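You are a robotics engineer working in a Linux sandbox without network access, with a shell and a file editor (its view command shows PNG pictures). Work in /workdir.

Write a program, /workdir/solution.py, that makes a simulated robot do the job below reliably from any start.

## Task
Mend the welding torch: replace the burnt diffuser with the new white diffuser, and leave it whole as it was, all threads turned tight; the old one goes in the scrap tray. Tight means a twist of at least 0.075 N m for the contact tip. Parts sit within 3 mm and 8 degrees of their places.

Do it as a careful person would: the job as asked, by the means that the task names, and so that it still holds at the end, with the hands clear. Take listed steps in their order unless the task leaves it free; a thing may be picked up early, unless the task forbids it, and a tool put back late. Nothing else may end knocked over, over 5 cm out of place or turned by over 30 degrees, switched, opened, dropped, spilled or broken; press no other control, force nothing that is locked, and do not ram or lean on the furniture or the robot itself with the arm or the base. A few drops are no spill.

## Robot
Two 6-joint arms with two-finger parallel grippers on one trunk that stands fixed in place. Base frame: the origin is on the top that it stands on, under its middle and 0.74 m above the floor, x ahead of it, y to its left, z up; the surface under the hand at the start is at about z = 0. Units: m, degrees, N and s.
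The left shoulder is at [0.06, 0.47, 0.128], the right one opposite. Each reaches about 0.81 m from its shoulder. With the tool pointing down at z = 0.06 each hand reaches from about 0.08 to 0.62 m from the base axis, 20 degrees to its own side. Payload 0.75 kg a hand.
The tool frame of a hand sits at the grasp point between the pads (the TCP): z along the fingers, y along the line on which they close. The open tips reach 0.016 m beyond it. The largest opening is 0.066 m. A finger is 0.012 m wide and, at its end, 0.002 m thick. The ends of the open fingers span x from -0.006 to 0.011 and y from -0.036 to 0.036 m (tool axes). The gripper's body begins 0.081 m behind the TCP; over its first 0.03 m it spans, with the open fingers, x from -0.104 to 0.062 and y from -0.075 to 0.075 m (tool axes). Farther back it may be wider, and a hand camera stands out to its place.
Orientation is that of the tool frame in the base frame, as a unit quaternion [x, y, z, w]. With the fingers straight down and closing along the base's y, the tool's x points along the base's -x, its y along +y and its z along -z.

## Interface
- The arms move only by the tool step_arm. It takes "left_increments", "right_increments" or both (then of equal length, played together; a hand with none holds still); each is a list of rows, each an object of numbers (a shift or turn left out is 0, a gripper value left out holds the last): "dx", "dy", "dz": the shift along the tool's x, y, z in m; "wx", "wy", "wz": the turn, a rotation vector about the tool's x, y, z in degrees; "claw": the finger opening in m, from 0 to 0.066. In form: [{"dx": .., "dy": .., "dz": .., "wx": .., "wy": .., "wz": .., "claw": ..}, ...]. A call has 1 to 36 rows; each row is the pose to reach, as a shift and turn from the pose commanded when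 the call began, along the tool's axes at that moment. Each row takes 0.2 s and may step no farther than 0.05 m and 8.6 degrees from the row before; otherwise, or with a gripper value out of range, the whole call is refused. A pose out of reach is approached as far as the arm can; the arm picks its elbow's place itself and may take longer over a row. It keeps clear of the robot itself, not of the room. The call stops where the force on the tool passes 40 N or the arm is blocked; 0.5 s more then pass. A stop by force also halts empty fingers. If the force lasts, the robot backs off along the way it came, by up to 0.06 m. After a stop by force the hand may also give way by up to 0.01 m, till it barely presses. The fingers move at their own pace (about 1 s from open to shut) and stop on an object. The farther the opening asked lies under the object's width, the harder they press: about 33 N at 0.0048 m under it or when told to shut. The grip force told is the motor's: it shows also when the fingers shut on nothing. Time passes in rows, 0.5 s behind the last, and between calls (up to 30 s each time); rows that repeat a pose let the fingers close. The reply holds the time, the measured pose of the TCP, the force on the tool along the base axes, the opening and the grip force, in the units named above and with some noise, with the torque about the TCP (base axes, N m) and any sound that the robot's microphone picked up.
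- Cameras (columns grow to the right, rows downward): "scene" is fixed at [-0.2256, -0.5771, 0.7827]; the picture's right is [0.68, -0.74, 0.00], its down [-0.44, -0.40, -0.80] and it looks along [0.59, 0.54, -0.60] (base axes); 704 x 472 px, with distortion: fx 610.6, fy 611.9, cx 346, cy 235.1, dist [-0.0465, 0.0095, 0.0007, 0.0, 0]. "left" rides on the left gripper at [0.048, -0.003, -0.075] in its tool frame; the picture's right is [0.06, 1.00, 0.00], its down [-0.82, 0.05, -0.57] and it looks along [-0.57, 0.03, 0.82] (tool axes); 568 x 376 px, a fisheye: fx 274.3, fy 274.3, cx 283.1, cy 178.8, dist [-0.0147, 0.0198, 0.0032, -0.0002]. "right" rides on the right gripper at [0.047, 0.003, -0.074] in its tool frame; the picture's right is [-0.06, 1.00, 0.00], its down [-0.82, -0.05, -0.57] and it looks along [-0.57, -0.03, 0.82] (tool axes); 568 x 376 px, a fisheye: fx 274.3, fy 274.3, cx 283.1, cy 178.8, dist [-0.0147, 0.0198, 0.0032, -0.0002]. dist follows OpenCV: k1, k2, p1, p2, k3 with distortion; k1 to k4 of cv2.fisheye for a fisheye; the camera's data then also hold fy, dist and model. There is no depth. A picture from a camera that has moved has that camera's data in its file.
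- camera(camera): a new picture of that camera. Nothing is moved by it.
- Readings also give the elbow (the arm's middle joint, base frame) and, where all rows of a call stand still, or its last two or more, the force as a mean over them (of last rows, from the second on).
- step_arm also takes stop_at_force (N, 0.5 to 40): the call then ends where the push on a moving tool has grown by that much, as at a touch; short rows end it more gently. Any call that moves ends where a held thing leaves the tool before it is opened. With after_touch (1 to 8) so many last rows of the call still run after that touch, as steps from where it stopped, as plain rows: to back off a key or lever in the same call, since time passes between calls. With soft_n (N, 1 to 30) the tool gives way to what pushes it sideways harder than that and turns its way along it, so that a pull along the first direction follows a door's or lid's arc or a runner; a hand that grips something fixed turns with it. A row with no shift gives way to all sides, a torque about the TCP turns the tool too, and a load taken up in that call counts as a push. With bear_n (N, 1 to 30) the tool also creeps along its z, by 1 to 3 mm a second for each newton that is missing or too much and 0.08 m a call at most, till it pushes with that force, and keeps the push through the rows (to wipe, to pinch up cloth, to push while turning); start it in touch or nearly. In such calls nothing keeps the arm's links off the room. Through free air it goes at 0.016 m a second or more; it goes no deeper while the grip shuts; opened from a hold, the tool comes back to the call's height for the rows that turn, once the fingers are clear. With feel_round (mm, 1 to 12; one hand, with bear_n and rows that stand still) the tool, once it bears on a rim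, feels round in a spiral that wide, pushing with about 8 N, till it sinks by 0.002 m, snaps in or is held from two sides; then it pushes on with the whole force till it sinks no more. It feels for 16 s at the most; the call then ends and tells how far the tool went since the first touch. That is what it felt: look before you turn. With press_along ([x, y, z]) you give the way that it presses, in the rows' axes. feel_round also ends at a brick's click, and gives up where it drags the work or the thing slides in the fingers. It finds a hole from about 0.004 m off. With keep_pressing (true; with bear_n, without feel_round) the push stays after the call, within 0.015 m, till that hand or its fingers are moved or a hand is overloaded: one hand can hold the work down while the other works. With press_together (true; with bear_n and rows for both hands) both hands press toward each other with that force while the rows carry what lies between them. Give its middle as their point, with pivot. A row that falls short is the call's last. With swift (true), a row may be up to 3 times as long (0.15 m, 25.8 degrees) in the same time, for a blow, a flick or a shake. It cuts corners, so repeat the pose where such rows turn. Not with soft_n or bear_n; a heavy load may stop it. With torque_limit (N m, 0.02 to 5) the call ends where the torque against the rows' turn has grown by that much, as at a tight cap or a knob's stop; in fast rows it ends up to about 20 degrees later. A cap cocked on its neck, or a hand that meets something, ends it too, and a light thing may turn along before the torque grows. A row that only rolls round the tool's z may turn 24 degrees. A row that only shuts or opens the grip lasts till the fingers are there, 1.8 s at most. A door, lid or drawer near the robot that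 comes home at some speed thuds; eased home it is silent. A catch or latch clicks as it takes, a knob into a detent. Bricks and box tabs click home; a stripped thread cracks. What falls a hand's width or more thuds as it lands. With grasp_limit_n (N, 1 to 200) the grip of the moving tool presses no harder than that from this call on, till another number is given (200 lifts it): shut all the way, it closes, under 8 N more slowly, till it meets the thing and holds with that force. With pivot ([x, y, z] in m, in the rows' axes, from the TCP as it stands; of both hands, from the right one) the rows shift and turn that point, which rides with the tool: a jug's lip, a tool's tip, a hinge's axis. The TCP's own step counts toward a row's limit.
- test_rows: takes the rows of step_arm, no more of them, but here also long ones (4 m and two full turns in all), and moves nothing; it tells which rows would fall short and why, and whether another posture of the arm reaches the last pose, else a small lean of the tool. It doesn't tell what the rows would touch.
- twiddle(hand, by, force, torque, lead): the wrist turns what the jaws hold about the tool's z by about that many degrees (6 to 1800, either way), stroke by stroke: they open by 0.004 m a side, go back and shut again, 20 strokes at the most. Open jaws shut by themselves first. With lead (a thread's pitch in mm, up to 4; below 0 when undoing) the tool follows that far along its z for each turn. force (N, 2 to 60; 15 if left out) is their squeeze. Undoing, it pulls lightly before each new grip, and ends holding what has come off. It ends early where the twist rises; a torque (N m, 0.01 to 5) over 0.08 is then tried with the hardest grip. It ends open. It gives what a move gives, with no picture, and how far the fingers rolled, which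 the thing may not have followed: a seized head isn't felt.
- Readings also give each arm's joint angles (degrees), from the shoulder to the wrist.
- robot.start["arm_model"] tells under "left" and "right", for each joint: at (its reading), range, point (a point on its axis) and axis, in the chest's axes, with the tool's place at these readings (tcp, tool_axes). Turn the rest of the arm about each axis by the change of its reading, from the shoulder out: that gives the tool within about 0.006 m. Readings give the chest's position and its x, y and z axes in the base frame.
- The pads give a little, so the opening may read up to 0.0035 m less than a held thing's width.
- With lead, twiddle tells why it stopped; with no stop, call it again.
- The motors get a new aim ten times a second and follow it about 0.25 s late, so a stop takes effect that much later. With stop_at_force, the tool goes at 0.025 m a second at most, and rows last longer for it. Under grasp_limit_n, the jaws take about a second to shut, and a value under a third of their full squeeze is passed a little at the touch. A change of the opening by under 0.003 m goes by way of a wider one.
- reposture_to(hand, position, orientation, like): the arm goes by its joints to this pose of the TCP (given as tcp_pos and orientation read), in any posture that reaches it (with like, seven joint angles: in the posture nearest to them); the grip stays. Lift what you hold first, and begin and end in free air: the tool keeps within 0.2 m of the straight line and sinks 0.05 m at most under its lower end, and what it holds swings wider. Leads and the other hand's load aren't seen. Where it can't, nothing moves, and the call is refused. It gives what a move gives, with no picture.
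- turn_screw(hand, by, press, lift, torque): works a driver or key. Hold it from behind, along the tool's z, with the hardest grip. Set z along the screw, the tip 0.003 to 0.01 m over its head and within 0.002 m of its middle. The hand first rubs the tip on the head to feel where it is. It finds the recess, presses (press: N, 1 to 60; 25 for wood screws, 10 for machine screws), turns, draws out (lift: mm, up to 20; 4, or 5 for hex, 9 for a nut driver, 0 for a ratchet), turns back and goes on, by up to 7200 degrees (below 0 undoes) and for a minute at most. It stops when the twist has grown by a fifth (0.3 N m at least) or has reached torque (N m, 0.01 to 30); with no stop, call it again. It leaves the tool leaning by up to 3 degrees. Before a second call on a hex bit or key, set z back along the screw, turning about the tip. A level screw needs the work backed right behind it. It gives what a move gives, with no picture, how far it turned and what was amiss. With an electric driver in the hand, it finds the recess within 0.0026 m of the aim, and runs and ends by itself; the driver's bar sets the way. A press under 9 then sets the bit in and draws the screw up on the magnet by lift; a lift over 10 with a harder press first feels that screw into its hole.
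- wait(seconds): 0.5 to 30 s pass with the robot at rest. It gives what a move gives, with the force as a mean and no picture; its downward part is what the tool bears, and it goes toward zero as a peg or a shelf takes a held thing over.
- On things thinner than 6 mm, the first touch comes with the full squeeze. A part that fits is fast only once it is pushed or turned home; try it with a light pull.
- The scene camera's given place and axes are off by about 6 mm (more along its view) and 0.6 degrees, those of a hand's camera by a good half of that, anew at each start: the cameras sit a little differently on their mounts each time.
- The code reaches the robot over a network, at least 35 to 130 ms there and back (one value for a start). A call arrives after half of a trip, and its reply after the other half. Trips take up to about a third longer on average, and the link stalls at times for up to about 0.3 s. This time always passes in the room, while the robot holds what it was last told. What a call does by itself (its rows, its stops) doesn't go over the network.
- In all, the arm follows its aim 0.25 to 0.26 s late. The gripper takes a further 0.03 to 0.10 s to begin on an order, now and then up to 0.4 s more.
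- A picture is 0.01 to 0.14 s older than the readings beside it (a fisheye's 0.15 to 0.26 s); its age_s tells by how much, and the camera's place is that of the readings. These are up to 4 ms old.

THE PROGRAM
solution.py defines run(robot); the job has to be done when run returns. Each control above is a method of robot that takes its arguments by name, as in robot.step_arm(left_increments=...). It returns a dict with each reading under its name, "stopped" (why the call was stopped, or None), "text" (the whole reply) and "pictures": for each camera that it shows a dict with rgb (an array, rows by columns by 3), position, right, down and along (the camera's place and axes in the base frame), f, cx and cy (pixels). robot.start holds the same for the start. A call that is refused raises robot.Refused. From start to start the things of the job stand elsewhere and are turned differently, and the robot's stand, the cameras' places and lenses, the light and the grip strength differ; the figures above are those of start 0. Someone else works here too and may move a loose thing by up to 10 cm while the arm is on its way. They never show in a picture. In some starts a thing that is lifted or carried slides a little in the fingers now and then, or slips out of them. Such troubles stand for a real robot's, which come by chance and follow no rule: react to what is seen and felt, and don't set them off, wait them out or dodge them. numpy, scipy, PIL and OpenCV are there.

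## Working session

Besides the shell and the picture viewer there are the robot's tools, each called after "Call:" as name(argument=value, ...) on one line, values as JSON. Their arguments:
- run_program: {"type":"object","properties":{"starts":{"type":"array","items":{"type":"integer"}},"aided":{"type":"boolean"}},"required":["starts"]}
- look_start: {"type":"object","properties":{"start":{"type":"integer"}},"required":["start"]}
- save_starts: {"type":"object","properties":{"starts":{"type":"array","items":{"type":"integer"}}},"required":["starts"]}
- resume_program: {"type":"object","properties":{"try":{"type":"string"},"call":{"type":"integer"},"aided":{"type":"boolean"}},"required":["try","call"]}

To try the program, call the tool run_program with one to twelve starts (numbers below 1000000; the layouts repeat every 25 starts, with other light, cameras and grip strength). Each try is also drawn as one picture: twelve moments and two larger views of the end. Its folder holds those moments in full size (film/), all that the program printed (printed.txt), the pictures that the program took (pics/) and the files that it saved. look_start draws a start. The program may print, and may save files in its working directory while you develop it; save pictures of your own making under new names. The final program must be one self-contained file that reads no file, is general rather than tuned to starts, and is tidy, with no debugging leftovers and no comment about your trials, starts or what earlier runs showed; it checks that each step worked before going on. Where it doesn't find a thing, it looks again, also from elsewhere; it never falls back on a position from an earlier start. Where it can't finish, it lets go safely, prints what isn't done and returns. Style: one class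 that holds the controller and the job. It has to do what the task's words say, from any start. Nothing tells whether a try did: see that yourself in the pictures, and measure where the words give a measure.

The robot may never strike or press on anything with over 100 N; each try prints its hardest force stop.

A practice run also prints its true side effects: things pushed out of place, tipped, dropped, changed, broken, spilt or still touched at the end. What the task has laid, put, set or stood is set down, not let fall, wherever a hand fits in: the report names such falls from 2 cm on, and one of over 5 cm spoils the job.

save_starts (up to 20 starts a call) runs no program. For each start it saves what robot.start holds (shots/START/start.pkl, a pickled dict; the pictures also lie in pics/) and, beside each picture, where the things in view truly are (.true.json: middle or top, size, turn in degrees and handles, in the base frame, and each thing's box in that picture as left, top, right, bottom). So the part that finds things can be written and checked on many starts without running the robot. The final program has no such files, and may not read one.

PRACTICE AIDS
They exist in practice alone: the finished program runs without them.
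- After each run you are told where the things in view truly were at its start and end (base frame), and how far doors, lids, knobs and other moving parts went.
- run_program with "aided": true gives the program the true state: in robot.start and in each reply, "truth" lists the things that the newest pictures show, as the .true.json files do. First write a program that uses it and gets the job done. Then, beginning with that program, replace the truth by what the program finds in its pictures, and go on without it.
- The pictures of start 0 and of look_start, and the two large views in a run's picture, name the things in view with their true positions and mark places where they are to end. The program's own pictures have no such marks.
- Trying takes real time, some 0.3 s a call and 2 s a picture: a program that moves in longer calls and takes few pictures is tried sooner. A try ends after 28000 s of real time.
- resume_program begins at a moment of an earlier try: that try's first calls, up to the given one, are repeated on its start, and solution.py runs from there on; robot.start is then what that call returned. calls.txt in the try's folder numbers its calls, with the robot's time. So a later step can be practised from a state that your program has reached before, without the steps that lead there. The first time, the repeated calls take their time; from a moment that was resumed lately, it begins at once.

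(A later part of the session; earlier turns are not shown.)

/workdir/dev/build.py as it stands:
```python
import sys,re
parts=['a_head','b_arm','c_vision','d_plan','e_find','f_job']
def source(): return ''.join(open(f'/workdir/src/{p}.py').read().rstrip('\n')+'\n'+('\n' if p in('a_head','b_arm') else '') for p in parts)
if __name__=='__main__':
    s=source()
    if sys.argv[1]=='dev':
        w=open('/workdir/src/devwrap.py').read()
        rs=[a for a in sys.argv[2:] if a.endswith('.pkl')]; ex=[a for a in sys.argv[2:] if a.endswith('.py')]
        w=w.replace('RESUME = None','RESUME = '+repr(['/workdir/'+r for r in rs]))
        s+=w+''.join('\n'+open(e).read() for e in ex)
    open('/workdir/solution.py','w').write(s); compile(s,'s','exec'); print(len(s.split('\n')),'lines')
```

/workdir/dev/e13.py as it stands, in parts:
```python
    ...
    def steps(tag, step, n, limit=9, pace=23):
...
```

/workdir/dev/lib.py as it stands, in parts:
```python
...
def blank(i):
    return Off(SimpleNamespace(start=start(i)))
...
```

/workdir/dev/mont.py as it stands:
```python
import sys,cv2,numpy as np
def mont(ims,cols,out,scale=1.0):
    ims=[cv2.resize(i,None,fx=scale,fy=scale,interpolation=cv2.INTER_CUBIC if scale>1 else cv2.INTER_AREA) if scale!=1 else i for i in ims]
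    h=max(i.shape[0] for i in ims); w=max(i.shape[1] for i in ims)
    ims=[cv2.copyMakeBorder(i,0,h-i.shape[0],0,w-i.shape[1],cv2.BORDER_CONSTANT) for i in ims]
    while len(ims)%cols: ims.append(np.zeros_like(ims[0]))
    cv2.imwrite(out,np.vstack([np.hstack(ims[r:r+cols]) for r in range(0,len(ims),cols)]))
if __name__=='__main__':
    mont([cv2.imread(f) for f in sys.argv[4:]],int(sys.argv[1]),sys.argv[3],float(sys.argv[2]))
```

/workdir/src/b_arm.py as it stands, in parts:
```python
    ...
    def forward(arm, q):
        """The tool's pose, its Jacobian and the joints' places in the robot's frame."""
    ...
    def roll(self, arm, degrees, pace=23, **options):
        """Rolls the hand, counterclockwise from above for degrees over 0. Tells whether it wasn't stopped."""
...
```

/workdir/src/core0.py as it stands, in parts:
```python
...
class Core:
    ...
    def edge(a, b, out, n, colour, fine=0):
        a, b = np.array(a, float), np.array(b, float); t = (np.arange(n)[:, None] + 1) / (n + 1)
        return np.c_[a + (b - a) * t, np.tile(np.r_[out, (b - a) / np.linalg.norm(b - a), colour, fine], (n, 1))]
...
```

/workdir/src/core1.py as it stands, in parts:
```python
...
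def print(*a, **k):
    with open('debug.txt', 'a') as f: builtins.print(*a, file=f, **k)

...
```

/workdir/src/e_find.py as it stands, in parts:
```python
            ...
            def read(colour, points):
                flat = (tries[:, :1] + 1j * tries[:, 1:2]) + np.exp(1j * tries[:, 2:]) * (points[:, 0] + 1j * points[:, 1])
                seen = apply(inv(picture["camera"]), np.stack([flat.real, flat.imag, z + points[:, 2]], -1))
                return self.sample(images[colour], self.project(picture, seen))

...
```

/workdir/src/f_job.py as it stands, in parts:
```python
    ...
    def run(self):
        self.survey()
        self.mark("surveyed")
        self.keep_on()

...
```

```bash
cd /workdir && cat > dev/fr2.py <<'E'
import pickle,numpy as np
np.set_printoptions(precision=2,suppress=True,linewidth=200,formatter={'float':lambda x:'%5.2f'%x})
D=pickle.load(open('runs/021_start13/steps.pkl','rb')); d=np.degrees
for a,w in list(zip(D[::2],D[1::2]))[14:42]:
    print('%-4s'%a['tag'],'du',d(a['u']-a['u0'])[:5],'dq',d(w['q']-a['q0'])[:5],'tn',d(w['u']-w['q'])[:5],'q',d(w['q'])[[2,4]],np.array(w['fm']))
E
python3 dev/fr2.py
```

```text
1+2  du [ 1.19  2.82  1.40  1.20  0.61] dq [ 1.26  1.22  0.73  0.91  1.31] tn [ 0.11 -0.49  0.41  0.10 -0.32] q [69.13 96.73] [-1.54 -2.77 -0.07]
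1+2  du [ 0.98  0.95  0.01  0.64  0.93] dq [ 0.83  0.51  0.56  0.72  0.45] tn [ 0.26 -0.05 -0.13  0.02  0.16] q [69.69 97.18] [-0.47 -0.63  1.42]
1+2  du [-1.63 -2.85 -1.12 -1.11 -0.84] dq [-1.15 -0.48 -1.01 -0.95 -0.17] tn [-0.21 -2.43 -0.24 -0.15 -0.50] q [68.68 97.01] [ 1.20  2.29 -2.31]
1+2  du [-0.37 -0.47 -0.94 -0.95 -0.44] dq [-0.47 -0.36 -1.03 -1.06 -0.57] tn [-0.12 -2.54 -0.15 -0.03 -0.37] q [67.65 96.45] [ 1.58  3.37 -1.25]
1+2  du [ 0.72 -0.95 -1.56  0.64  1.41] dq [ 0.52 -0.88 -1.75  0.49  1.45] tn [ 0.08 -2.60  0.04  0.12 -0.41] q [65.91 97.89] [ 0.29  1.24 -3.55]
1+2  du [ 0.70 -0.40 -1.00  0.62  1.78] dq [ 0.61 -0.40 -0.59  0.60  1.43] tn [ 0.17 -2.61 -0.37  0.14 -0.06] q [65.31 99.32] [ 0.54  1.49 -3.14]
1+2  du [ 1.23  2.83  1.57 -1.00 -1.30] dq [ 1.12  0.79  0.44 -0.60 -0.77] tn [ 0.28 -0.57  0.76 -0.25 -0.59] q [65.75 98.55] [-0.88 -1.35  1.21]
1+2  du [ 0.49  1.29 -0.39 -0.44 -0.33] dq [ 0.50  1.00  0.27 -0.68 -0.84] tn [ 0.26 -0.28  0.11 -0.02 -0.09] q [66.02 97.72] [-1.96 -3.02 -0.01]
1+2  du [ 1.00  0.98 -1.66  0.56 -1.25] dq [ 1.12  0.89 -0.85  0.39 -1.16] tn [ 0.14 -0.20 -0.70  0.15 -0.18] q [65.17 96.56] [-2.92 -5.36 -2.01]
1+2  du [ 0.33  1.12 -0.79  0.88 -0.90] dq [ 0.32  0.95 -0.37  0.69 -1.35] tn [ 0.15 -0.03 -1.12  0.34  0.27] q [64.80 95.21] [-4.04 -7.47 -3.13]
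1+2  du [ 0.40 -2.98  1.61 -1.30  0.41] dq [ 0.22 -0.44  0.50 -0.52  0.57] tn [ 0.34 -2.57 -0.01 -0.44  0.10] q [65.30 95.79] [ 4.69  9.57  2.47]
1+2  du [ 0.11 -0.10  0.55 -0.34  0.75] dq [ 0.31 -0.38  0.84 -0.76  0.33] tn [ 0.13 -2.29 -0.30 -0.03  0.52] q [66.14 96.12] [ 4.75  9.42  2.44]
1+2  du [-0.65 -0.57 -0.74 -0.82 -1.33] dq [-0.38 -0.45 -0.13 -0.60 -0.91] tn [-0.14 -2.41 -0.91 -0.25  0.10] q [66.01 95.21] [ 1.51  2.10 -2.10]
1+2  du [-0.55 -0.19 -0.78 -0.65 -1.25] dq [-0.71 -0.14 -0.96 -0.93 -1.08] tn [ 0.02 -2.46 -0.73  0.03 -0.07] q [65.05 94.13] [ 1.04  1.09 -2.73]
3    du [ 0.59 -0.46  1.54  1.11  0.79] dq [ 0.55 -0.38  0.57  1.00  0.80] tn [ 0.07 -2.53  0.24  0.13 -0.08] q [65.62 94.93] [ 4.22  9.29  2.81]
3    du [ 1.16 -0.03  0.20  1.08  1.24] dq [ 0.87 -0.14  0.38  1.40  0.87] tn [ 0.35 -2.42  0.07 -0.19  0.28] q [66.00 95.80] [ 4.65  9.32  2.69]
3    du [-1.68  3.00  0.40 -0.17  0.59] dq [-1.23  0.83  0.48 -0.30  1.05] tn [-0.10 -0.25 -0.01 -0.06 -0.19] q [66.48 96.86] [-2.22 -5.17 -1.57]
3    du [-0.93  0.83  0.39 -1.00  1.37] dq [-0.98  1.06  0.30 -0.87  0.92] tn [-0.05 -0.49  0.08 -0.19  0.27] q [66.78 97.78] [-1.00 -2.99  0.23]
3    du [-0.99 -2.96  0.62  1.20 -0.88] dq [-0.90 -0.83  0.48  0.88 -0.33] tn [-0.14 -2.62  0.22  0.12 -0.29] q [67.25 97.45] [ 5.22  9.92  3.02]
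3    du [-0.54 -0.43  0.68  0.63 -0.69] dq [-0.58 -0.46  0.54  0.57 -0.48] tn [-0.09 -2.59  0.37  0.18 -0.50] q [67.79 96.97] [ 4.57  9.47  3.14]
3    du [ 1.11 -0.16 -1.72 -1.38 -0.70] dq [ 0.87 -0.41 -0.99 -1.07 -1.06] tn [ 0.15 -2.34 -0.36 -0.13 -0.14] q [66.80 95.91] [-0.16 -0.24 -3.77]
3    du [ 0.32 -0.21 -0.80 -0.26 -1.40] dq [ 0.25 -0.38 -0.37 -0.13 -1.49] tn [ 0.22 -2.17 -0.79 -0.26 -0.04] q [66.44 94.42] [ 1.91  4.48 -0.39]
3    du [ 0.46  2.71 -0.96  0.78  0.73] dq [ 0.54  0.64 -1.06  0.43  0.58] tn [ 0.13 -0.11 -0.69  0.09  0.11] q [65.37 95.00] [-4.41 -8.11 -4.29]
3    du [ 1.01  0.19 -1.06  0.99  0.47] dq [ 0.91  0.13 -1.03  0.99  0.55] tn [ 0.24 -0.04 -0.73  0.09  0.02] q [64.35 95.55] [-4.43 -8.07 -4.33]
3    du [ 0.38 -3.23  1.36 -1.26  0.89] dq [ 0.38 -0.74  0.46 -0.90  0.96] tn [ 0.23 -2.54  0.17 -0.26 -0.04] q [64.81 96.51] [ 4.82  9.47  3.02]
3    du [ 0.34 -0.44  0.56 -0.61  0.94] dq [ 0.40 -0.74  0.87 -0.67  0.66] tn [ 0.18 -2.24 -0.14 -0.20  0.24] q [65.67 97.17] [ 3.62  7.47  1.47]
3    du [-0.74  2.64 -1.25 -0.68 -1.17] dq [-0.57  0.43 -0.41 -0.62 -1.15] tn [ 0.01 -0.03 -0.98 -0.27  0.22] q [65.26 96.02] [-3.92 -8.47 -4.19]
3    du [-0.61  0.34 -0.51 -0.41 -0.89] dq [-0.29  0.82 -1.39 -0.59 -0.33] tn [-0.32 -0.50 -0.10 -0.09 -0.34] q [63.87 95.69] [-3.70 -8.59 -4.18]
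```

```bash
cd /workdir && cat > dev/fr2.py <<'E'
exec(open('dev/lib.py').read())
np.set_printoptions(precision=2,suppress=True,linewidth=200,formatter={'float':lambda x:'%5.2f'%x})
D=pickle.load(open('runs/021_start13/steps.pkl','rb')); d=np.degrees
B=blank(13); a=B.arms[1]
for p in range(3):
    E=D[p*112:(p+1)*112]; A,W=E[::2],E[1::2]
    dq=np.array([w['q']-x['q0'] for x,w in zip(A,W)]); tn=np.array([w['u']-w['q'] for w in W]); du=np.array([x['u']-x['u0'] for x in A])
    sg=np.sign(dq); edge=np.array([[tn[sg[:,j]==s,j].mean() for j in range(6)] for s in(-1,1)])
    e=np.where(sg>0,edge[1],edge[0])-tn   # true command - my command
    Js=[B.forward(a,w['q']) for w in W]
    r=np.array([J[1]@x for J,x in zip(Js,e)]); step=np.array([J[1]@x for J,x in zip(Js,du)])
    print('rot rms deg',d(r[:,:3]).std(0),'pos rms mm',r[:,3:].std(0)*1e3, 'autocorr',[round(np.corrcoef(r[1:,k],r[:-1,k])[0,1],2) for k in(3,4,5)])
    X=np.c_[du,np.roll(e,1,0)][1:]
    for j in(1,2,4):
        c,*_=np.linalg.lstsq(X,e[1:,j],rcond=None); print(j,c,'res',d((e[1:,j]-X@c).std()).round(2),'of',d(e[:,j].std()).round(2))
    if p==0:
        for k in range(14,34): print(B.forward(a,W[k]['u'])[0][:3,3]*1e3,'err',r[k,3:]*1e3,d(r[k,:3]),'step',step[k,3:]*1e3, d(W[k]['u']))
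E
python3 dev/fr2.py
```

```text
rot rms deg [ 0.29  0.17  0.13] pos rms mm [ 0.77  1.06  2.27] autocorr [np.float64(0.11), np.float64(0.38), np.float64(0.11)]
1 [ 0.02 -0.04  0.05 -0.05 -0.07  0.12 -0.63 -0.02 -0.97 -0.38 -0.92 -0.23] res 0.31 of 0.37
2 [-0.03  0.04 -0.04 -0.01  0.06 -0.07  0.66  0.02  0.66  0.11  0.43 -0.19] res 0.25 of 0.29
4 [ 0.03 -0.03  0.01  0.05  0.00  0.03 -0.40  0.02 -0.39 -0.10 -0.45  0.27] res 0.2 of 0.22
[243.43 -77.27 219.38] err [ 0.32  0.05 -0.14] [-0.30  0.14 -0.05] step [11.17 -7.36 -28.08] [-66.60 16.61 69.54  3.60 96.42 -24.19]
[251.33 -83.02 212.50] err [-0.72 -0.23  0.35] [ 0.00 -0.08  0.19] step [ 7.82 -5.85 -6.81] [-65.63 17.56 69.56  4.24 97.34 -23.96]
[237.29 -74.92 239.31] err [ 0.88 -0.22  0.91] [-0.06  0.05 -0.06] step [-14.07  8.28 26.87] [-67.26 14.71 68.44  3.13 96.51 -23.06]
[232.91 -69.54 247.70] err [ 0.19  1.05  0.48] [ 0.09  0.11 -0.07] step [-4.30  5.65  8.29] [-67.63 14.25 67.50  2.18 96.07 -21.93]
[238.76 -75.36 263.06] err [ 0.54  0.20  0.97] [-0.18  0.11  0.08] step [ 5.99 -5.50 15.43] [-66.91 13.30 65.94  2.82 97.49 -22.88]
[243.56 -82.74 271.19] err [-0.09  0.62 -1.17] [-0.22  0.15  0.01] step [ 4.92 -7.11  8.33] [-66.21 12.90 64.94  3.44 99.27 -23.19]
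[251.61 -79.10 241.56] err [ 0.05  1.62  1.01] [-0.04 -0.08 -0.02] step [ 7.73  2.62 -29.85] [-64.99 15.72 66.51  2.44 97.96 -22.17]
[255.58 -75.81 233.62] err [-0.80  1.33 -0.23] [ 0.18  0.06 -0.15] step [ 3.95  3.19 -8.02] [-64.50 17.02 66.13  2.00 97.63 -21.72]
[269.04 -70.47 234.77] err [-0.19 -0.20 -0.71] [-0.06  0.09 -0.22] step [13.54  5.23  1.09] [-63.50 17.99 64.47  2.56 96.38 -22.77]
[277.42 -66.48 230.28] err [-0.83  0.17 -1.58] [ 0.19  0.17  0.04] step [ 8.37  3.92 -4.56] [-63.17 19.11 63.68  3.44 95.48 -23.80]
[270.94 -76.23 244.96] err [-0.29  0.51 -2.09] [-0.38 -0.12 -0.02] step [-6.29 -9.42 14.87] [-62.76 16.13 65.29  2.13 95.89 -24.14]
[268.64 -79.89 242.69] err [-0.07  0.49 -1.48] [ 0.15  0.07  0.19] step [-2.35 -3.77 -2.07] [-62.66 16.03 65.84  1.79 96.64 -25.47]
[264.13 -71.41 251.21] err [ 0.74 -0.13 -2.47] [-0.15 -0.02 -0.23] step [-4.43  8.83  8.37] [-63.31 15.47 65.10  0.97 95.31 -24.62]
[260.90 -63.15 257.35] err [-1.25  0.91 -1.94] [-0.06  0.24  0.10] step [-3.21  8.51  5.93] [-63.85 15.28 64.32  0.32 94.06 -24.68]
[265.06 -73.90 252.26] err [ 0.62  0.05 -0.51] [-0.15  0.12 -0.05] step [ 4.01 -11.02 -4.63] [-63.26 14.82 65.86  1.43 94.85 -24.60]
[274.02 -84.21 251.24] err [-0.09  1.08 -0.47] [-0.04 -0.30  0.24] step [ 8.93 -10.46 -0.73] [-62.10 14.79 66.06  2.51 96.08 -24.15]
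[263.23 -75.46 225.88] err [-0.71 -0.82 -0.55] [-0.30  0.27  0.02] step [-11.30  7.86 -25.27] [-63.79 17.79 66.46  2.34 96.67 -23.91]
[251.68 -74.88 217.59] err [ 0.36  1.11 -1.96] [-0.08  0.01  0.04] step [-11.61  0.35 -8.12] [-64.72 18.62 66.86  1.34 98.04 -22.88]
[246.99 -76.90 237.05] err [ 0.63  0.61 -1.25] [-0.14  0.10 -0.10] step [-4.53 -1.64 19.58] [-65.71 15.66 67.48  2.54 97.16 -23.57]
[245.14 -76.42 236.87] err [-0.03  0.57 -0.28] [-0.16  0.19  0.28] step [-1.88  0.48 -0.16] [-66.24 15.23 68.16  3.17 96.48 -24.39]
rot rms deg [ 0.29  0.16  0.18] pos rms mm [ 0.72  0.70  1.59] autocorr [np.float64(0.47), np.float64(0.49), np.float64(0.05)]
1 [ 0.03 -0.08  0.02  0.11  0.02  0.04  0.01  0.21 -0.67 -0.33 -0.26 -0.10] res 0.24 of 0.38
2 [-0.06  0.02 -0.00 -0.00  0.03  0.02 -0.12 -0.06  0.47  0.14  0.44  0.23] res 0.14 of 0.17
4 [ 0.03 -0.02 -0.00 -0.01 -0.01 -0.04 -0.10  0.07  0.13 -0.16 -0.12 -0.14] res 0.14 of 0.16
rot rms deg [ 0.16  0.16  0.13] pos rms mm [ 0.78  0.73  1.04] autocorr [np.float64(0.4), np.float64(0.5), np.float64(0.16)]
1 [-0.00 -0.00  0.01 -0.02 -0.01  0.02 -0.38 -0.00 -0.16  0.06 -0.06  0.05] res 0.15 of 0.17
2 [ 0.02  0.03  0.01 -0.00 -0.00 -0.04  0.63  0.21  0.68 -0.06  0.52 -0.13] res 0.26 of 0.3
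4 [ 0.03 -0.00  0.00  0.02  0.00  0.01 -0.60 -0.32 -0.30  0.16 -0.15  0.17] res 0.21 of 0.23
```

```bash
cd /workdir && cat > dev/fr.py <<'E'
exec(open('dev/lib.py').read())
import pickle,glob
from scipy.optimize import least_squares
np.set_printoptions(precision=2,suppress=True,linewidth=200)
B=blank(0)
R=[]
for d in sorted(glob.glob('runs/013_start*/moves.pkl')):
    for x in pickle.load(open(d,'rb')):
        a=B.arms[x['arm']=='right']
        if not(x['by'].startswith('travel') or x['by'].startswith('steer') and x['part'] is None and x['w']>0.02): continue
        pose,J,P=B.forward(a,x['q'])
        h=lambda p,j: np.cross(p-P[j],[0,0,-1])@J[:3,j]
        R.append(dict(x,run=d.split('/')[1][4:]+x['arm'][0],tau=J.T@np.r_[x['t'],x['f']],g=[0,h(P[4],1),h(P[4],2),0,h(pose[:3,3],4),0],ge=h(P[2],1)))
dq=np.degrees([x['q']-x['q0'] for x in R]); tn=np.degrees([x['u']-x['q'] for x in R]); tau=np.array([x['tau'] for x in R]); g=np.array([x['g'] for x in R]); run=np.array([x['run'] for x in R]); ge=np.array([x['ge'] for x in R])
for j in(0,1,2,3,4):
    for sg in(-1,1):
        k=dq[:,j]*sg>0.3
        G=np.c_[np.ones(len(R)),g[:,j]] if j!=1 else np.c_[np.ones(len(R)),g[:,j],ge]
        if j in(0,3): G=G[:,:1]
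        for lab,y in(('tau',tau),('tn ',tn)):
            r=least_squares(lambda c:G[k]@c-y[k,j],np.zeros(G.shape[1]),loss='soft_l1',f_scale=0.1)
            print(j,sg,lab,k.sum(),r.x,'res',np.percentile(np.abs(r.fun),[68,90,97]),'by run',np.array([np.median(r.fun[run[k]==n]) for n in np.unique(run[k])]))
print(g.min(0),g.max(0))
E
python3 dev/fr.py
```

```text
0 -1 tau 52 [0.09] res [0.23 0.41 0.46] by run [ 0.04 -0.12  0.08  0.13  0.14 -0.16 -0.04 -0.04 -0.07 -0.27 -0.24  0.18]
0 -1 tn  52 [-0.19] res [0.17 0.45 0.58] by run [-0.   -0.02 -0.17 -0.07  0.15 -0.13  0.    0.16 -0.04  0.03  0.45  0.01]
0 1 tau 68 [-0.14] res [0.27 0.42 0.57] by run [-0.14 -0.06 -0.07 -0.06 -0.11  0.15 -0.09  0.34 -0.02  0.1  -0.11  0.07]
0 1 tn  68 [0.19] res [0.16 0.36 0.5 ] by run [ 0.06  0.01  0.04  0.   -0.14 -0.04  0.12 -0.    0.09  0.01  0.   -0.06]
1 -1 tau 104 [  9.62 -33.02  31.96] res [0.63 1.43 2.55] by run [ 0.01  0.03 -0.22 -0.34 -0.05  0.07  0.05 -0.13  0.04  0.21 -0.01  0.2 ]
1 -1 tn  104 [-1.21 -1.73 -3.36] res [0.22 0.38 2.15] by run [ 0.04  0.04 -0.22  0.01  0.16 -0.15 -0.24  0.34 -0.19 -0.09  0.01  0.07]
1 1 tau 85 [-2.42 10.34 -7.8 ] res [1.03 2.15 2.67] by run [ 1.02  0.97  1.44 -0.28 -0.34 -0.28  0.69 -0.13  0.72 -0.06 -0.69 -0.33]
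1 1 tn  85 [ 1.86 -7.25  7.09] res [0.3  0.63 0.87] by run [ 0.09  0.44  0.11 -0.03 -0.15  0.03  0.04 -0.22 -0.62  0.03  0.22 -0.02]
2 -1 tau 117 [-3.88 21.85] res [0.87 1.46 3.68] by run [-0.14  1.43  0.47 -0.43  0.16 -0.02  1.03 -0.28 -0.9  -0.08 -0.06  0.16]
2 -1 tn  117 [-0.65 -0.34] res [0.5  1.06 1.53] by run [-0.22 -0.55  0.06  0.18 -0.03 -0.14 -0.07  0.27  1.55  0.05 -0.18 -0.01]
2 1 tau 146 [  3.77 -19.38] res [0.82 1.43 1.86] by run [-0.46 -0.36 -0.68  0.81  0.06 -0.41 -0.31 -0.84 -0.46  0.55  0.16  0.27]
2 1 tn  146 [-0.49  2.35] res [0.3  0.63 0.9 ] by run [-0.02 -0.03 -0.07  0.12 -0.07 -0.05 -0.06 -0.31  0.12  0.21  0.02 -0.05]
3 -1 tau 68 [-0.] res [0.14 0.2  0.22] by run [ 0.07  0.06 -0.    0.03 -0.03 -0.05 -0.12  0.13 -0.22 -0.01 -0.01  0.07]
3 -1 tn  68 [-0.06] res [0.14 0.27 0.5 ] by run [-0.09  0.07 -0.11  0.01 -0.    0.12  0.03  0.   -0.27  0.1  -0.01 -0.06]
3 1 tau 76 [-0.02] res [0.14 0.22 0.26] by run [ 0.14  0.07  0.03  0.01 -0.04  0.08 -0.01 -0.05  0.03 -0.09  0.02 -0.09]
3 1 tn  76 [0.03] res [0.14 0.32 0.44] by run [-0.15 -0.06  0.03 -0.   -0.    0.02  0.12 -0.03 -0.07 -0.03  0.03 -0.03]
4 -1 tau 153 [-0.9   1.06] res [1.28 2.64 3.25] by run [-0.32 -1.09 -0.58  1.01  0.46 -0.54 -0.13 -0.44 -0.29  0.73  0.62 -0.  ]
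4 -1 tn  153 [-0.37 -0.85] res [0.27 0.49 0.69] by run [ 0.13  0.02 -0.06 -0.   -0.    0.09  0.26  0.12 -0.24 -0.15 -0.1  -0.01]
4 1 tau 121 [0.08 8.57] res [1.45 2.43 2.59] by run [-1.8   1.14  0.4   0.51  0.45  0.36 -0.94 -0.99 -0.27 -0.87 -0.84  0.31]
4 1 tn  121 [ 0.12 -0.58] res [0.33 0.67 1.05] by run [ 0.11 -0.02  0.26 -0.18 -0.05  0.11  0.18 -0.07 -0.69 -0.02  0.08 -0.08]
[ 0.    0.17  0.22  0.   -0.02  0.  ] [0.   0.59 0.3  0.   0.13 0.  ]
```

```bash
cd /workdir && sed -i "s|tau=J.T@np.r_\[x\['t'\],x\['f'\]\]|tau=np.array([np.cross(P[4]-P[j],x['f'])@J[:3,j] if j<3 else np.dot(x['t'],J[:3,j]) for j in range(6)])|" dev/fr.py && python3 dev/fr.py | grep tau
```

```text
0 -1 tau 52 [0.08] res [0.2  0.31 0.36] by run [ 0.03 -0.09 -0.02  0.16  0.14  0.17 -0.05 -0.   -0.07 -0.21 -0.25  0.16]
0 1 tau 68 [-0.14] res [0.24 0.38 0.56] by run [-0.15 -0.02  0.02 -0.05 -0.11  0.07 -0.07  0.24  0.03  0.04 -0.06  0.03]
1 -1 tau 104 [ 2.28 -3.51  6.71] res [0.3  0.63 2.6 ] by run [ 0.26  0.21  0.08 -0.16 -0.2   0.14  0.26  0.24  0.19 -0.04 -0.04 -0.07]
1 1 tau 85 [ 0.36 -3.74  2.82] res [0.36 0.57 0.76] by run [ 0.1   0.03  0.05  0.17  0.09 -0.09  0.04  0.28 -0.21 -0.06 -0.36  0.01]
2 -1 tau 117 [ 2.04 -4.22] res [0.37 0.66 1.39] by run [ 0.29  1.09  0.15 -0.09 -0.21  0.07  0.86  0.1  -0.11  0.08 -0.19 -0.09]
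2 1 tau 146 [-0.03 -2.31] res [0.25 0.48 0.93] by run [-0.01  0.03 -0.03 -0.03 -0.08  0.09  0.16 -0.    0.1  -0.08 -0.02  0.23]
3 -1 tau 68 [0.02] res [0.03 0.06 0.08] by run [ 0.02  0.01 -0.02  0.01 -0.01 -0.02 -0.01  0.01 -0.01 -0.02  0.01  0.  ]
3 1 tau 76 [-0.03] res [0.03 0.05 0.09] by run [ 0.02  0.02  0.    0.01 -0.04  0.03  0.04 -0.01  0.01 -0.02  0.01  0.  ]
4 -1 tau 153 [ 0.16 -0.09] res [0.04 0.08 0.16] by run [-0.03 -0.03 -0.02  0.02 -0.    0.02  0.01  0.05 -0.03  0.03 -0.   -0.03]
4 1 tau 121 [-0.14  0.15] res [0.05 0.25 0.34] by run [ 0.03 -0.1   0.04  0.01  0.02  0.01 -0.18  0.    0.06 -0.    0.01  0.03]
```

```bash
cd /workdir && sed -i "s|np.cross(P\[4\]-P\[j\],x\['f'\])|np.cross(pose[:3,3]-P[j],x['f'])|" dev/fr.py && python3 dev/fr.py | grep "^[012].*tau"; cat >> dev/fr.py <<'E'
f=np.array([x['f'] for x in R]); dz=np.array([B.forward(B.arms[x['arm']=='right'],x['q'])[0][2,3]-B.forward(B.arms[x['arm']=='right'],x['q0'])[0][2,3] for x in R]); st=np.array([x['by'].startswith('steer') for x in R])
for lab,k in(('down',st&(dz<-.002)),('up',st&(dz>.002)),('travel',~st)):
    print('FZ',lab,k.sum(),np.percentile(f[k,2],[0,2,10,50,90,98,100]))
E
python3 dev/fr.py | grep FZ
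```

```text
0 -1 tau 52 [0.1] res [0.24 0.36 0.45] by run [ 0.05 -0.11  0.04  0.18  0.16 -0.14 -0.04 -0.07 -0.03 -0.27 -0.24  0.22]
0 1 tau 68 [-0.15] res [0.27 0.41 0.59] by run [-0.15 -0.05 -0.07 -0.06 -0.11  0.13 -0.08  0.33  0.03  0.08 -0.07  0.05]
1 -1 tau 104 [ 10.96 -37.82  36.46] res [0.69 1.56 2.81] by run [ 0.21  0.03 -0.2  -0.41 -0.11  0.06  0.17 -0.06  0.02  0.19  0.    0.04]
1 1 tau 85 [-2.18  9.24 -6.04] res [1.12 2.27 2.9 ] by run [ 1.17  1.12  1.65 -0.39 -0.31 -0.14  0.77 -0.19  0.75 -0.01 -0.81 -0.06]
2 -1 tau 117 [-3.48 20.72] res [0.93 1.48 3.92] by run [-0.1   1.6   0.39 -0.3   0.15 -0.06  1.16 -0.24 -1.    0.   -0.17  0.02]
2 1 tau 146 [  6.59 -29.25] res [0.86 1.44 1.98] by run [-0.35 -0.55 -0.53  0.85  0.09 -0.41 -0.24 -0.86 -0.38  0.54  0.22  0.22]
FZ down 81 [-2.6  -2.02  0.7   2.8   4.    4.78  5.8 ]
FZ up 66 [-6.   -5.9  -5.4  -4.1   0.2   2.68  4.5 ]
FZ travel 124 [-9.2  -8.24 -6.67  1.3   4.5   5.51  6.2 ]
```

```bash
cd /workdir && cat src/c_vision.py src/e_find.py
```

```text
    # ---- Seeing ----

    @staticmethod
    def project(picture, points):
        """Where points given in a hand camera's frame show in its fisheye picture."""
        k = picture["dist"]
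        off_axis = np.hypot(points[..., 0], points[..., 1]) + 1e-12
        angle = np.arctan2(off_axis, points[..., 2])
        square = np.minimum(angle ** 2, 2.0)
        scale = angle * (1 + square * (k[0] + square * (k[1] + square * (k[2] + square * k[3])))) / off_axis
        return points[..., :2] * scale[..., None] * [picture["f"], picture["fy"]] + [picture["cx"], picture["cy"]]

    @staticmethod
    def sample(image, pixels):
        flat = pixels.reshape(len(pixels), -1, 2).astype(np.float32)
        values = cv2.remap(image, flat, None, cv2.INTER_LINEAR, borderMode=cv2.BORDER_REPLICATE)
        return values.reshape(pixels.shape[:-1] + image.shape[2:])

    def develop(self, arm, picture):
        """Adds to a picture a smoothed copy and a mask of what the fingers and the lens's rim hide."""
        picture = dict(picture, smooth=cv2.GaussianBlur(picture["rgb"].astype(np.float32), (0, 0), 0.6))
        rows, columns = np.indices(picture["rgb"].shape[:2])
        hidden = np.uint8((np.hypot(columns - picture["cx"], rows - picture["cy"]) > 290) | (rows > 350))
        half = self.now[arm.name + "_grip_width"] / 2
        for side in (-1, 1):
            points = apply(inv(self.mount(arm)), (FINGER.reshape(-1, 3) + [0, half, 0]) * [1, side, 1])
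            cv2.fillConvexPoly(hidden, cv2.convexHull(np.int32(self.project(picture, points).round())), 1)
        picture["hidden"] = cv2.dilate(hidden, np.ones((5, 5), np.uint8)) > 0
        return picture

    @staticmethod
    def silhouette(points, eye):
        """Evenly spaced points round a convex piece's outline as seen from the eye."""
        ahead = unit(unit(points - eye).mean(0))
        across = unit(np.cross(ahead, [0.3, 0.8, 0.1]))
        flat = (points - eye) @ np.c_[across, np.cross(ahead, across)]
        flat /= np.maximum((points - eye) @ ahead, 1e-3)[:, None]
        corners = cv2.convexHull(np.float32(flat), returnPoints=False)[:, 0]
        loop = points[np.r_[corners, corners[0]]]
        along = np.r_[0, np.cumsum(norm(np.diff(unit(loop - eye), axis=0), axis=1))]
        steps = np.linspace(0, along[-1], max(20, int(along[-1] / 0.014)), endpoint=False)
        return np.array([np.interp(steps, along, loop[:, i]) for i in range(3)]).T

    def draw(self, picture, things):
        """Paints the things, given as {name: pose in the camera's frame} from back to front.

        Gives an image of piece numbers (0 is the table) and the pieces with their outlines."""
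        numbers = np.zeros(picture["hidden"].shape, np.uint8)
        drawn = [SimpleNamespace(name="table", colour=TABLE)]
        for name, pose in things.items():
            eye = inv(pose)[:3, 3]
            for part in sorted(SHAPES[name], key=lambda p: -round(np.abs(p.points[:, 2] - eye[2]).min(), 5)
                               * (not p.points[:, 2].min() < eye[2] < p.points[:, 2].max())):
                points = self.silhouette(part.points, eye)
                seen = apply(pose, points)
                if unit(seen.mean(0))[2] > 0:
                    pixels = self.project(picture, seen)
                    cv2.fillPoly(numbers, [np.int32((pixels * 16).round())], len(drawn), shift=4)
                    drawn.append(SimpleNamespace(name=name, colour=part.colour, points=points, pixels=pixels))
        return numbers, drawn

    def expected_edges(self, picture, things, wanted):
        """The outline points that should show of the wanted things, given as {name: pose to list it at}.

        Each row holds a point, the way out in the picture, the colour step, and the piece's width."""
        numbers, drawn = self.draw(picture, things)
        colours = np.array([d.colour or [np.nan] * 3 for d in drawn], float)
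        size = np.array(numbers.shape[::-1])
        edges = [np.zeros((0, 9))]
        for number, d in enumerate(drawn):
            if d.name not in wanted or d.colour is None:
                continue
            along = np.roll(d.pixels, -1, 0) - np.roll(d.pixels, 1, 0)
            outward = unit(along[:, ::-1] * [1, -1])
            inner, outer = (tuple(np.clip((d.pixels + outward * s).round(), 0, size - 1).astype(int).T[::-1])
                            for s in (-1.0, 1.6))
            step = colours[number] - colours[numbers[outer]]
            step -= 0.6 * step.mean(1, keepdims=True)
            shows = (numbers[inner] == number) & (numbers[outer] < number) & (norm(step, axis=1) > 20)
            shows &= ~picture["hidden"][outer] & (d.pixels > 3).all(1) & (d.pixels < size - 4).all(1)
            width = 8 * cv2.contourArea(np.float32(d.pixels)) / norm(along, axis=1).sum()
            edges.append(np.c_[apply(wanted[d.name], d.points), outward, unit(step), np.full(len(step), width)][shows])
        return np.vstack(edges)

    def fit(self, picture, edges_at, view, spread):
        """Finds the change x, of covariance `spread`, at which the expected edges meet the picture's.

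        view(x) takes the edges' points into the camera's frame and edges_at(x) lists the edges.
        Gives x, its covariance, and how many edges were found and expected."""
        def pixels(x, edges):
            return self.project(picture, apply(view(x), edges[:, :3]))

        def slopes(x, edges):
            at = pixels(x, edges)
            return at, np.stack([(pixels(x + 1e-5 * e, edges) - at) / 1e-5 for e in np.eye(len(x))], -1)

        def tone(at, edges):
            return np.einsum("e...c,ec->e...", self.sample(picture["smooth"], at), edges[:, 5:8])

        x, prior, root = np.zeros(len(spread)), inv(spread), np.linalg.cholesky(spread)
        for scale, apart in ((1.3, 3.0), (0.3, 1.5)):
            edges = edges_at(x)
            if len(edges) < 12:
                return x, spread, 0, len(edges)
            edges = edges[::1 + len(edges) // 250]
            at, slope = slopes(x, edges)
            tries = np.vstack([0 * x, self.random.normal(size=(3000, len(x))) @ root.T * scale])
            moved, out = at[:, None] + (slope @ tries.T).transpose(0, 2, 1), edges[:, None, 3:5] * apart
            score = np.clip(tone(moved - out, edges) - tone(moved + out, edges), 0, 30).mean(0)
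            x = x + tries[np.argmax(score - 0.1 * ((x + tries) @ prior * (x + tries)).sum(1))]
        for reach in (7, 5, 3, 2, 2):
            edges = edges_at(x)
            edges = edges[edges[:, 8] > reach]
            if len(edges) < 12:
                return x, spread, 0, len(edges)
            at, slope = slopes(x, edges)
            slope = np.einsum("eix,ei->ex", slope, edges[:, 3:5])
            offsets = np.arange(-reach - 1, reach + 1.1, 0.5)
            profile = tone(at[:, None] + edges[:, None, 3:5] * offsets[:, None], edges)
            fall = profile[:, :-2] - profile[:, 2:]
            crests = fall[:, 1:-1] * (fall[:, 1:-1] >= np.maximum(fall[:, :-2], fall[:, 2:]))
            peak = np.argmax(crests * np.exp(-0.5 * (offsets[2:-2] / reach) ** 2), 1)
            before, best, after = (fall[np.arange(len(edges)), peak + i] for i in range(3))
            found = (best > 4) & (best >= before) & (best >= after)
            miss = offsets[2 + peak] + 0.25 * (before - after) / np.minimum(before - 2 * best + after, -1e-6)
            change = 0 * x
            for width in (1.0, 0.6, 0.4, 0.3, 0.3):
                weight = found / (1 + ((slope @ change - miss) / (width * reach)) ** 2) ** 1.5 / (0.5 * reach) ** 2
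                information = prior + (slope.T * weight) @ slope
                change = np.linalg.solve(information, (slope.T * weight) @ miss - prior @ x)
            x = x + change
        self.last = (edges, miss - slope @ change, found)
        return x, inv(information), int((found & (np.abs(slope @ change - miss) < 1)).sum()), len(edges)

    def in_view(self, camera, **supposed):
        """The known things' poses in a camera's frame, from back to front."""
        places = dict(self.places, **{arm.part: self.pose(arm) @ arm.grasp for arm in self.arms if arm.part})
        places.update(supposed)
        depth = {"leaflet": -3, "tray": -2, "base": -1, "torch": 0.1}
        shown = [name for name in places if places[name] is not None]
        shown.sort(key=lambda name: depth.get(name) or apply(places[name], UP * PARTS[name].length)[2])
        return {name: inv(camera) @ places[name] for name in shown}

    @staticmethod
    def correct(arm, slope, change, left):
        """Updates an arm's error estimate from what was learnt about some functions of it."""
        spread = slope @ arm.covariance @ slope.T
        gain = arm.covariance @ slope.T @ inv(spread)
        arm.error, arm.covariance = arm.error + gain @ change, arm.covariance - gain @ (spread - left) @ gain.T

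    def calibrate(self, arm, picture):
        """Finds from the fingers' outlines how the camera sits on the hand."""
        def view(x):
            return inv(self.mount(arm, arm.error + slope.T @ x))

        def edges_at(x):
            edges = []
            for side in (-1, 1):
                ends = (FINGER_EDGES + [0, self.opening(arm) / 2, 0]) * [1, side, 1]
                middle = self.project(picture, apply(view(x), ends.mean((0, 1))))
                for (start, end), count in zip(ends, (22, 8, 18)):
                    points = np.linspace(start, end, count)
                    pixels = self.project(picture, apply(view(x), points))
                    outward = unit(np.gradient(pixels, axis=0)[:, ::-1] * [1, -1])
                    outward *= np.sign(((pixels - middle) * outward).sum())
                    edges.append(np.c_[points, outward, np.full((count, 4), [-0.58, -0.58, -0.58, 20])][1:-1])
            return np.vstack(edges)

        slope = np.eye(15)[6:12]
        x, left, found, expected = self.fit(picture, edges_at, view, slope @ arm.covariance @ slope.T)
        self.note("calibrate", arm.name, found, expected, np.degrees(x[:3]).round(2), (x[3:] * 1e3).round(1))
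        if found > 0.6 * expected:
            self.correct(arm, slope, x, left)
        return found > 0.6 * expected

    def camera_slope(self, arm):
        """How the camera's pose, in its own frame, changes with the arm's errors."""
        q = self.joints(arm)
        changes = [inv(self.camera(arm, q)) @ self.camera(arm, q, arm.error + 1e-4 * e) for e in np.eye(15)]
        return np.array([np.r_[rotvec(change), change[:3, 3]] / 1e-4 for change in changes]).T

    def refine(self, arm, picture):
        """Corrects the arm's error estimate from the way that the fixture shows in its camera."""
        camera, slope = self.camera(arm), self.camera_slope(arm)
        fixed = ["base", "torch"] + [name for name in (NOZZLE, TIP) if name in self.seated]

        def edges_at(x):
            seen_from = camera @ nudge(x)
            held = {arm.part: seen_from @ inv(self.mount(arm)) @ arm.grasp} if arm.part else {}
            return self.expected_edges(picture, self.in_view(seen_from, **held), {n: self.places[n] for n in fixed})

        x, left, found, expected = self.fit(
            picture, edges_at, lambda x: inv(camera @ nudge(x)), slope @ arm.covariance @ slope.T)
        self.note("refine", arm.name, found, expected, np.degrees(x[:3]).round(2), (x[3:] * 1e3).round(1))
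        if found >= max(25, 0.6 * expected):
            self.correct(arm, slope, x, left)
        return found >= max(25, 0.6 * expected)

    def locate(self, picture, name, place, about, doubt):
        """Fits a part's outline near a supposed place, letting it turn and shift in the frame `about` by
        the six standard deviations in doubt. Gives the place and the share of its outline that was found."""
        def moved(x):
            return about @ nudge(x) @ inv(about) @ place

        def edges_at(x):
            return self.expected_edges(picture, self.in_view(picture["camera"], **{name: moved(x)}), {name: STILL})

        x, _, found, expected = self.fit(
            picture, edges_at, lambda x: inv(picture["camera"]) @ moved(x), np.diag(np.square(doubt) + 1e-10))
        self.note("locate", name, found, expected, np.degrees(x[:3]).round(1), (x[3:] * 1e3).round(1))
        return moved(x), found / (expected + 5)

    # ---- Finding ----

    def look(self, arm):
        """Takes a picture and corrects from it the arm's error estimate and the held part's place in the hand."""
        self.now = self.robot.wait(seconds=0.5)
        self.check_hold(arm)
        picture = self.develop(arm, self.robot.camera(camera=arm.name)["pictures"][arm.name])
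        moved, arm.seen_at = min(np.abs(self.joints(arm) - arm.seen_at).max(), 1), self.joints(arm)
        wander = np.repeat([0.0007 + 0.0026 * moved, 0, 0.0002 + 0.0008 * moved], [6, 6, 3])
        arm.covariance = arm.covariance + np.diag(wander ** 2)
        if arm.part:
            pose, picture["camera"] = self.pose(arm), self.camera(arm)
            place, share = self.locate(picture, arm.part, pose @ arm.grasp, pose @ frame(PARTS[arm.part].pad),
                                       (0.015, 0.08, 0, 0.002, 0.0004, 0.002))
            if share > 0.55:
                arm.grasp = inv(pose) @ place
        picture["sure"] = "base" in self.places and self.refine(arm, picture)
        picture["camera"] = self.camera(arm)
        return picture

    def views(self, arm, targets, distance):
        """Looks at each place on the table in turn, from the near side and from the far side."""
        for target, heading in product(targets, (0, 180)):
            reach = target - self.shoulder(arm)
            azimuth = np.degrees(np.arctan2(reach[1], reach[0]))
            back = frame(-apply(arm.mount, distance * unit(np.array([0, -0.4, 1]))))
            for tilt in (0, 10, 20, 30, 40):
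                q = self.solve(arm, tool(target, azimuth, tilt) @ spin(azimuth - heading) @ back)
                if q is not None and q[2] > 0.5 and self.clearance(arm, q, 0.066) > 3:
                    self.go(arm, q, None if arm.part else 0.066)
                    yield self.look(arm)
                    break

    def likeness(self, picture, name, colour):
        """For each pixel, from -1 to 1, whether it has the colour rather than that of what is known there."""
        seen, shows = tones(picture["smooth"]), ~picture["hidden"]
        green = seen[shows][:, 1] - seen[shows][:, ::2].max(1)
        table = np.median(seen[shows][green >= np.percentile(green, 80)], axis=0)
        numbers, drawn = self.draw(picture, self.in_view(picture["camera"], **{name: None}))
        known = tones([d.colour or colour for d in drawn])[numbers]
        step, change = tones(colour) - known, seen - table + tones(TABLE) - known
        size = np.maximum(norm(step, axis=2), 1e-3)
        along = (change * step).sum(2) / size ** 2
        astray = norm(change - along[..., None] * step, axis=2) / size
        likeness = np.clip(2 * along - 1, -1, 1) * np.exp(-(astray / 1.2) ** 2) * (shows & (size > 0.1))
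        likeness[[0, -1]] = likeness[:, [0, -1]] = 0
        return np.float32(likeness)

    def probes(self, pieces, posture):
        """Points just inside some pieces, and points round their foot."""
        corners = apply(posture, np.vstack([p.points for p in pieces]))
        low, high = corners.min(0), corners.max(0)
        points = self.random.uniform(low, high, (1000, 3))
        local = np.c_[apply(inv(posture), points), np.ones(1000)]
        depths = np.min([(local @ p.planes.T).max(1) for p in pieces], axis=0)
        half, ring = (high - low)[:2] / 2, lathe([(1, 0)]).points[:, :2]
        ring = ring / np.abs(ring).max(1, keepdims=True) * (half + np.clip(0.3 * half.min(), 0.004, 0.02))
        return points[np.abs(depths + 0.0017) < 0.0013][:40], np.c_[ring + (low + high)[:2] / 2, np.full(len(ring), low[2])]

    def search(self, picture, name, near, radius, posture=STILL):
        """The likeliest places of a thing within a radius of a point, by its colours alone, with scores."""
        solids = [p for p in SHAPES[name] if p.colour and p.planes is not None]
        cues = {colour: self.probes([p for p in solids if p.colour == colour], posture) for colour in
                dict.fromkeys(p.colour for p in solids)} or {PAPER: LEAFLET_RIM}
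        images = {colour: self.likeness(picture, name, colour) for colour in cues}
        size = min(0.2, norm(np.ptp(np.vstack([inside for inside, _ in cues.values()]), axis=0)[:2]))

        def heights(tries):
            levels = (0.003, 0.004, 0.008, 0.014) if name in PARTS else ()
            return np.max([0 * tries[:, 0]] + [z * (self.distances(
                np.c_[tries[:, :2], np.full(len(tries), z - 0.0005)], only=("base", "tray")) < 0) for z in levels], axis=0)

        def scores(tries):
            def read(colour, points):
                flat = (tries[:, :1] + 1j * tries[:, 1:2]) + np.exp(1j * tries[:, 2:]) * (points[:, 0] + 1j * points[:, 1])
                seen = apply(inv(picture["camera"]), np.stack([flat.real, flat.imag, z + points[:, 2]], -1))
                return self.sample(images[colour], self.project(picture, seen))

            z = heights(tries)[:, None]
            if name == "leaflet":
                paper, table = (read(PAPER, points) for points in LEAFLET_RIM)
                return 2.6 * np.clip(np.minimum(paper, -table), 0, 0.5).sum(1) / (15 + (paper * table != 0).sum(1))
            return np.mean([0.6 * read(colour, inside).mean(1) - 0.4 * read(colour, around).mean(1)
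                            for colour, (inside, around) in cues.items()], axis=0)

        span = [radius, radius, 0.7 if name == "leaflet" else np.pi]
        tries = np.r_[near[:2], 0] + self.random.uniform(-1, 1, (32000, 3)) * span
        on_table = np.abs(apply(inv(self.arms[0].base), tries * [1, 1, 0])[:, :2] - [0.31, 0]) < [0.28, 0.52]
        tries = tries[on_table.all(1)]
        marks, found = scores(tries), []
        for _ in range(5):
            best = tries[np.argmax(marks)]
            marks[norm((tries - best) * [1, 1, size / 2 * (name not in PARTS)], axis=1) < max(0.4 * size, 0.015)] = -1
            for scale in (0.12, 0.05, 0.02):
                close = np.vstack([best, best + self.random.normal(size=(500, 3)) * scale * [size, size, span[2]]])
                best = close[np.argmax(scores(close))]
            place = frame((*best[:2], heights(best[None])[0])) @ spin(np.degrees(best[2])) @ posture
            found.append((scores(best[None])[0], place))
        self.note("search", name, [(round(float(s), 2), (p[:2, 3] * 1e3).round().tolist()) for s, p in found])
        return sorted(found, key=lambda pair: -pair[0])

    def spot(self, picture, name, near, radius):
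        """Notes a loose thing's place if the picture shows it. Tells whether it does."""
        if name == "leaflet":
            options = [self.search(picture, name, near, radius)[0][::-1]]
        elif name == "tray":
            place = self.search(picture, name, near, radius)[0][1]
            options = [self.locate(picture, name, place @ spin(a), place, (0, 0, 0.1, 0.008, 0.008, 0)) for a in (0, 90)]
        else:
            part, options = PARTS[name], []
            lying = frame((-part.length / 2, 0, part.width / 2)) @ spin(90, 1) @ spin(90)
            for posture in (lying,) if name == TIP else (STILL, lying):
                for score, place in self.search(picture, name, near, radius, posture)[:4]:
                    middle = frame(apply(place, UP * part.length / 2))
                    doubt = (0, 0, 0.25 * (posture is lying), 0.0025, 0.0025, 0.0003)
                    options += [self.locate(picture, name, place, middle, doubt)] if score > 0.2 else []
        place, score = max(options, key=lambda pair: pair[1], default=(None, 0))
        self.options = options
        if score > 0.6:
            self.places[name], self.last_seen[name] = place, place[:3, 3] * [1, 1, 0]
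            self.note("spotted", name, round(score, 2), (place[:3, 3] * 1e3).round(1), place[:3, 2].round(2))
        return score > 0.6

    def table_grid(self, arm):
        return apply(arm.base, [(x, y, 0) for y in (0.1, -0.15, 0.33) for x in (0.3, 0.16, 0.44)])

    def find(self, name):
        """A thing's place. If it isn't known, looks where it was last and then all over the table."""
        targets = [self.last_seen[name]] if name in self.last_seen else []
        for target in targets + list(self.table_grid(self.arms[0])):
            arm = min(self.arms, key=lambda arm: norm(target - self.shoulder(arm)) + 0.15 * bool(arm.part))
            if name in self.places or any(picture["sure"] and self.spot(picture, name, target, 0.25)
                                          for picture in self.views(arm, [target], 0.33)):
                return self.places[name]
        raise RuntimeError("the %s was not found" % name)

    def find_fixture(self, arm, picture):
        """Ties an arm's frame to the torch's, if the picture shows its base plate and the rack."""
        score, place = self.search(picture, "base", self.table_grid(arm)[0], 0.3)[0]
        before = arm.base, arm.error, arm.covariance, dict(self.places)
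        arm.base = inv(place) @ arm.base
        self.places.update({"base": STILL, "torch": STILL}, **{name: SEATS[name] for name in self.seated})
        marks = apply(inv(self.camera(arm)), [(0, -0.035, 0.008), (-0.05, 0.2, 0.014)])
        slope = np.vstack([np.array([self.project(picture, apply(inv(nudge(1e-4 * e)), mark)) - self.project(picture, mark)
                                     for e in np.eye(6)]).T / 1e-4 for mark in marks]) @ self.camera_slope(arm)
        self.correct(arm, slope, np.zeros(4), inv(inv(slope @ arm.covariance @ slope.T) + np.eye(4) / 4 ** 2))
        if score > 0.3 and self.refine(arm, picture) and self.refine(arm, picture):
            picture["camera"] = self.camera(arm)
            return True
        arm.base, arm.error, arm.covariance, self.places = before
        return False

    def survey(self):
        """Calibrates both arms on the fixture and notes where the other things are."""
        self.seated = {NOZZLE, TIP, OLD}
        uncalibrated = [arm.name for arm in self.arms if not self.calibrate(
            arm, self.develop(arm, self.robot.start["pictures"][arm.name]))]
        for arm in self.arms:
            self.resume(arm)
        for arm in self.arms:
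            self.rest(arm)
        for arm in self.arms:
            for picture in self.views(arm, self.table_grid(arm), 0.42):
                if arm.name in uncalibrated and self.calibrate(arm, picture):
                    uncalibrated.remove(arm.name)
                    picture["camera"] = self.camera(arm)
                if arm.name not in uncalibrated and self.find_fixture(arm, picture):
                    break
            else:
                raise RuntimeError("the %s hand didn't find the torch" % arm.name)
            if arm is self.arms[0]:
                self.other(arm).base = arm.base
            for picture in chain([picture], self.views(arm, [np.array([0, 0.04, 0])], 0.36)):
                for name in ("leaflet", "tray", NEW):
                    if name not in self.places and picture.get("sure") is not False:
                        self.spot(picture, name, (0, 0), 0.35)
        for name in ("leaflet", "tray", NEW):
            self.find(name)
```

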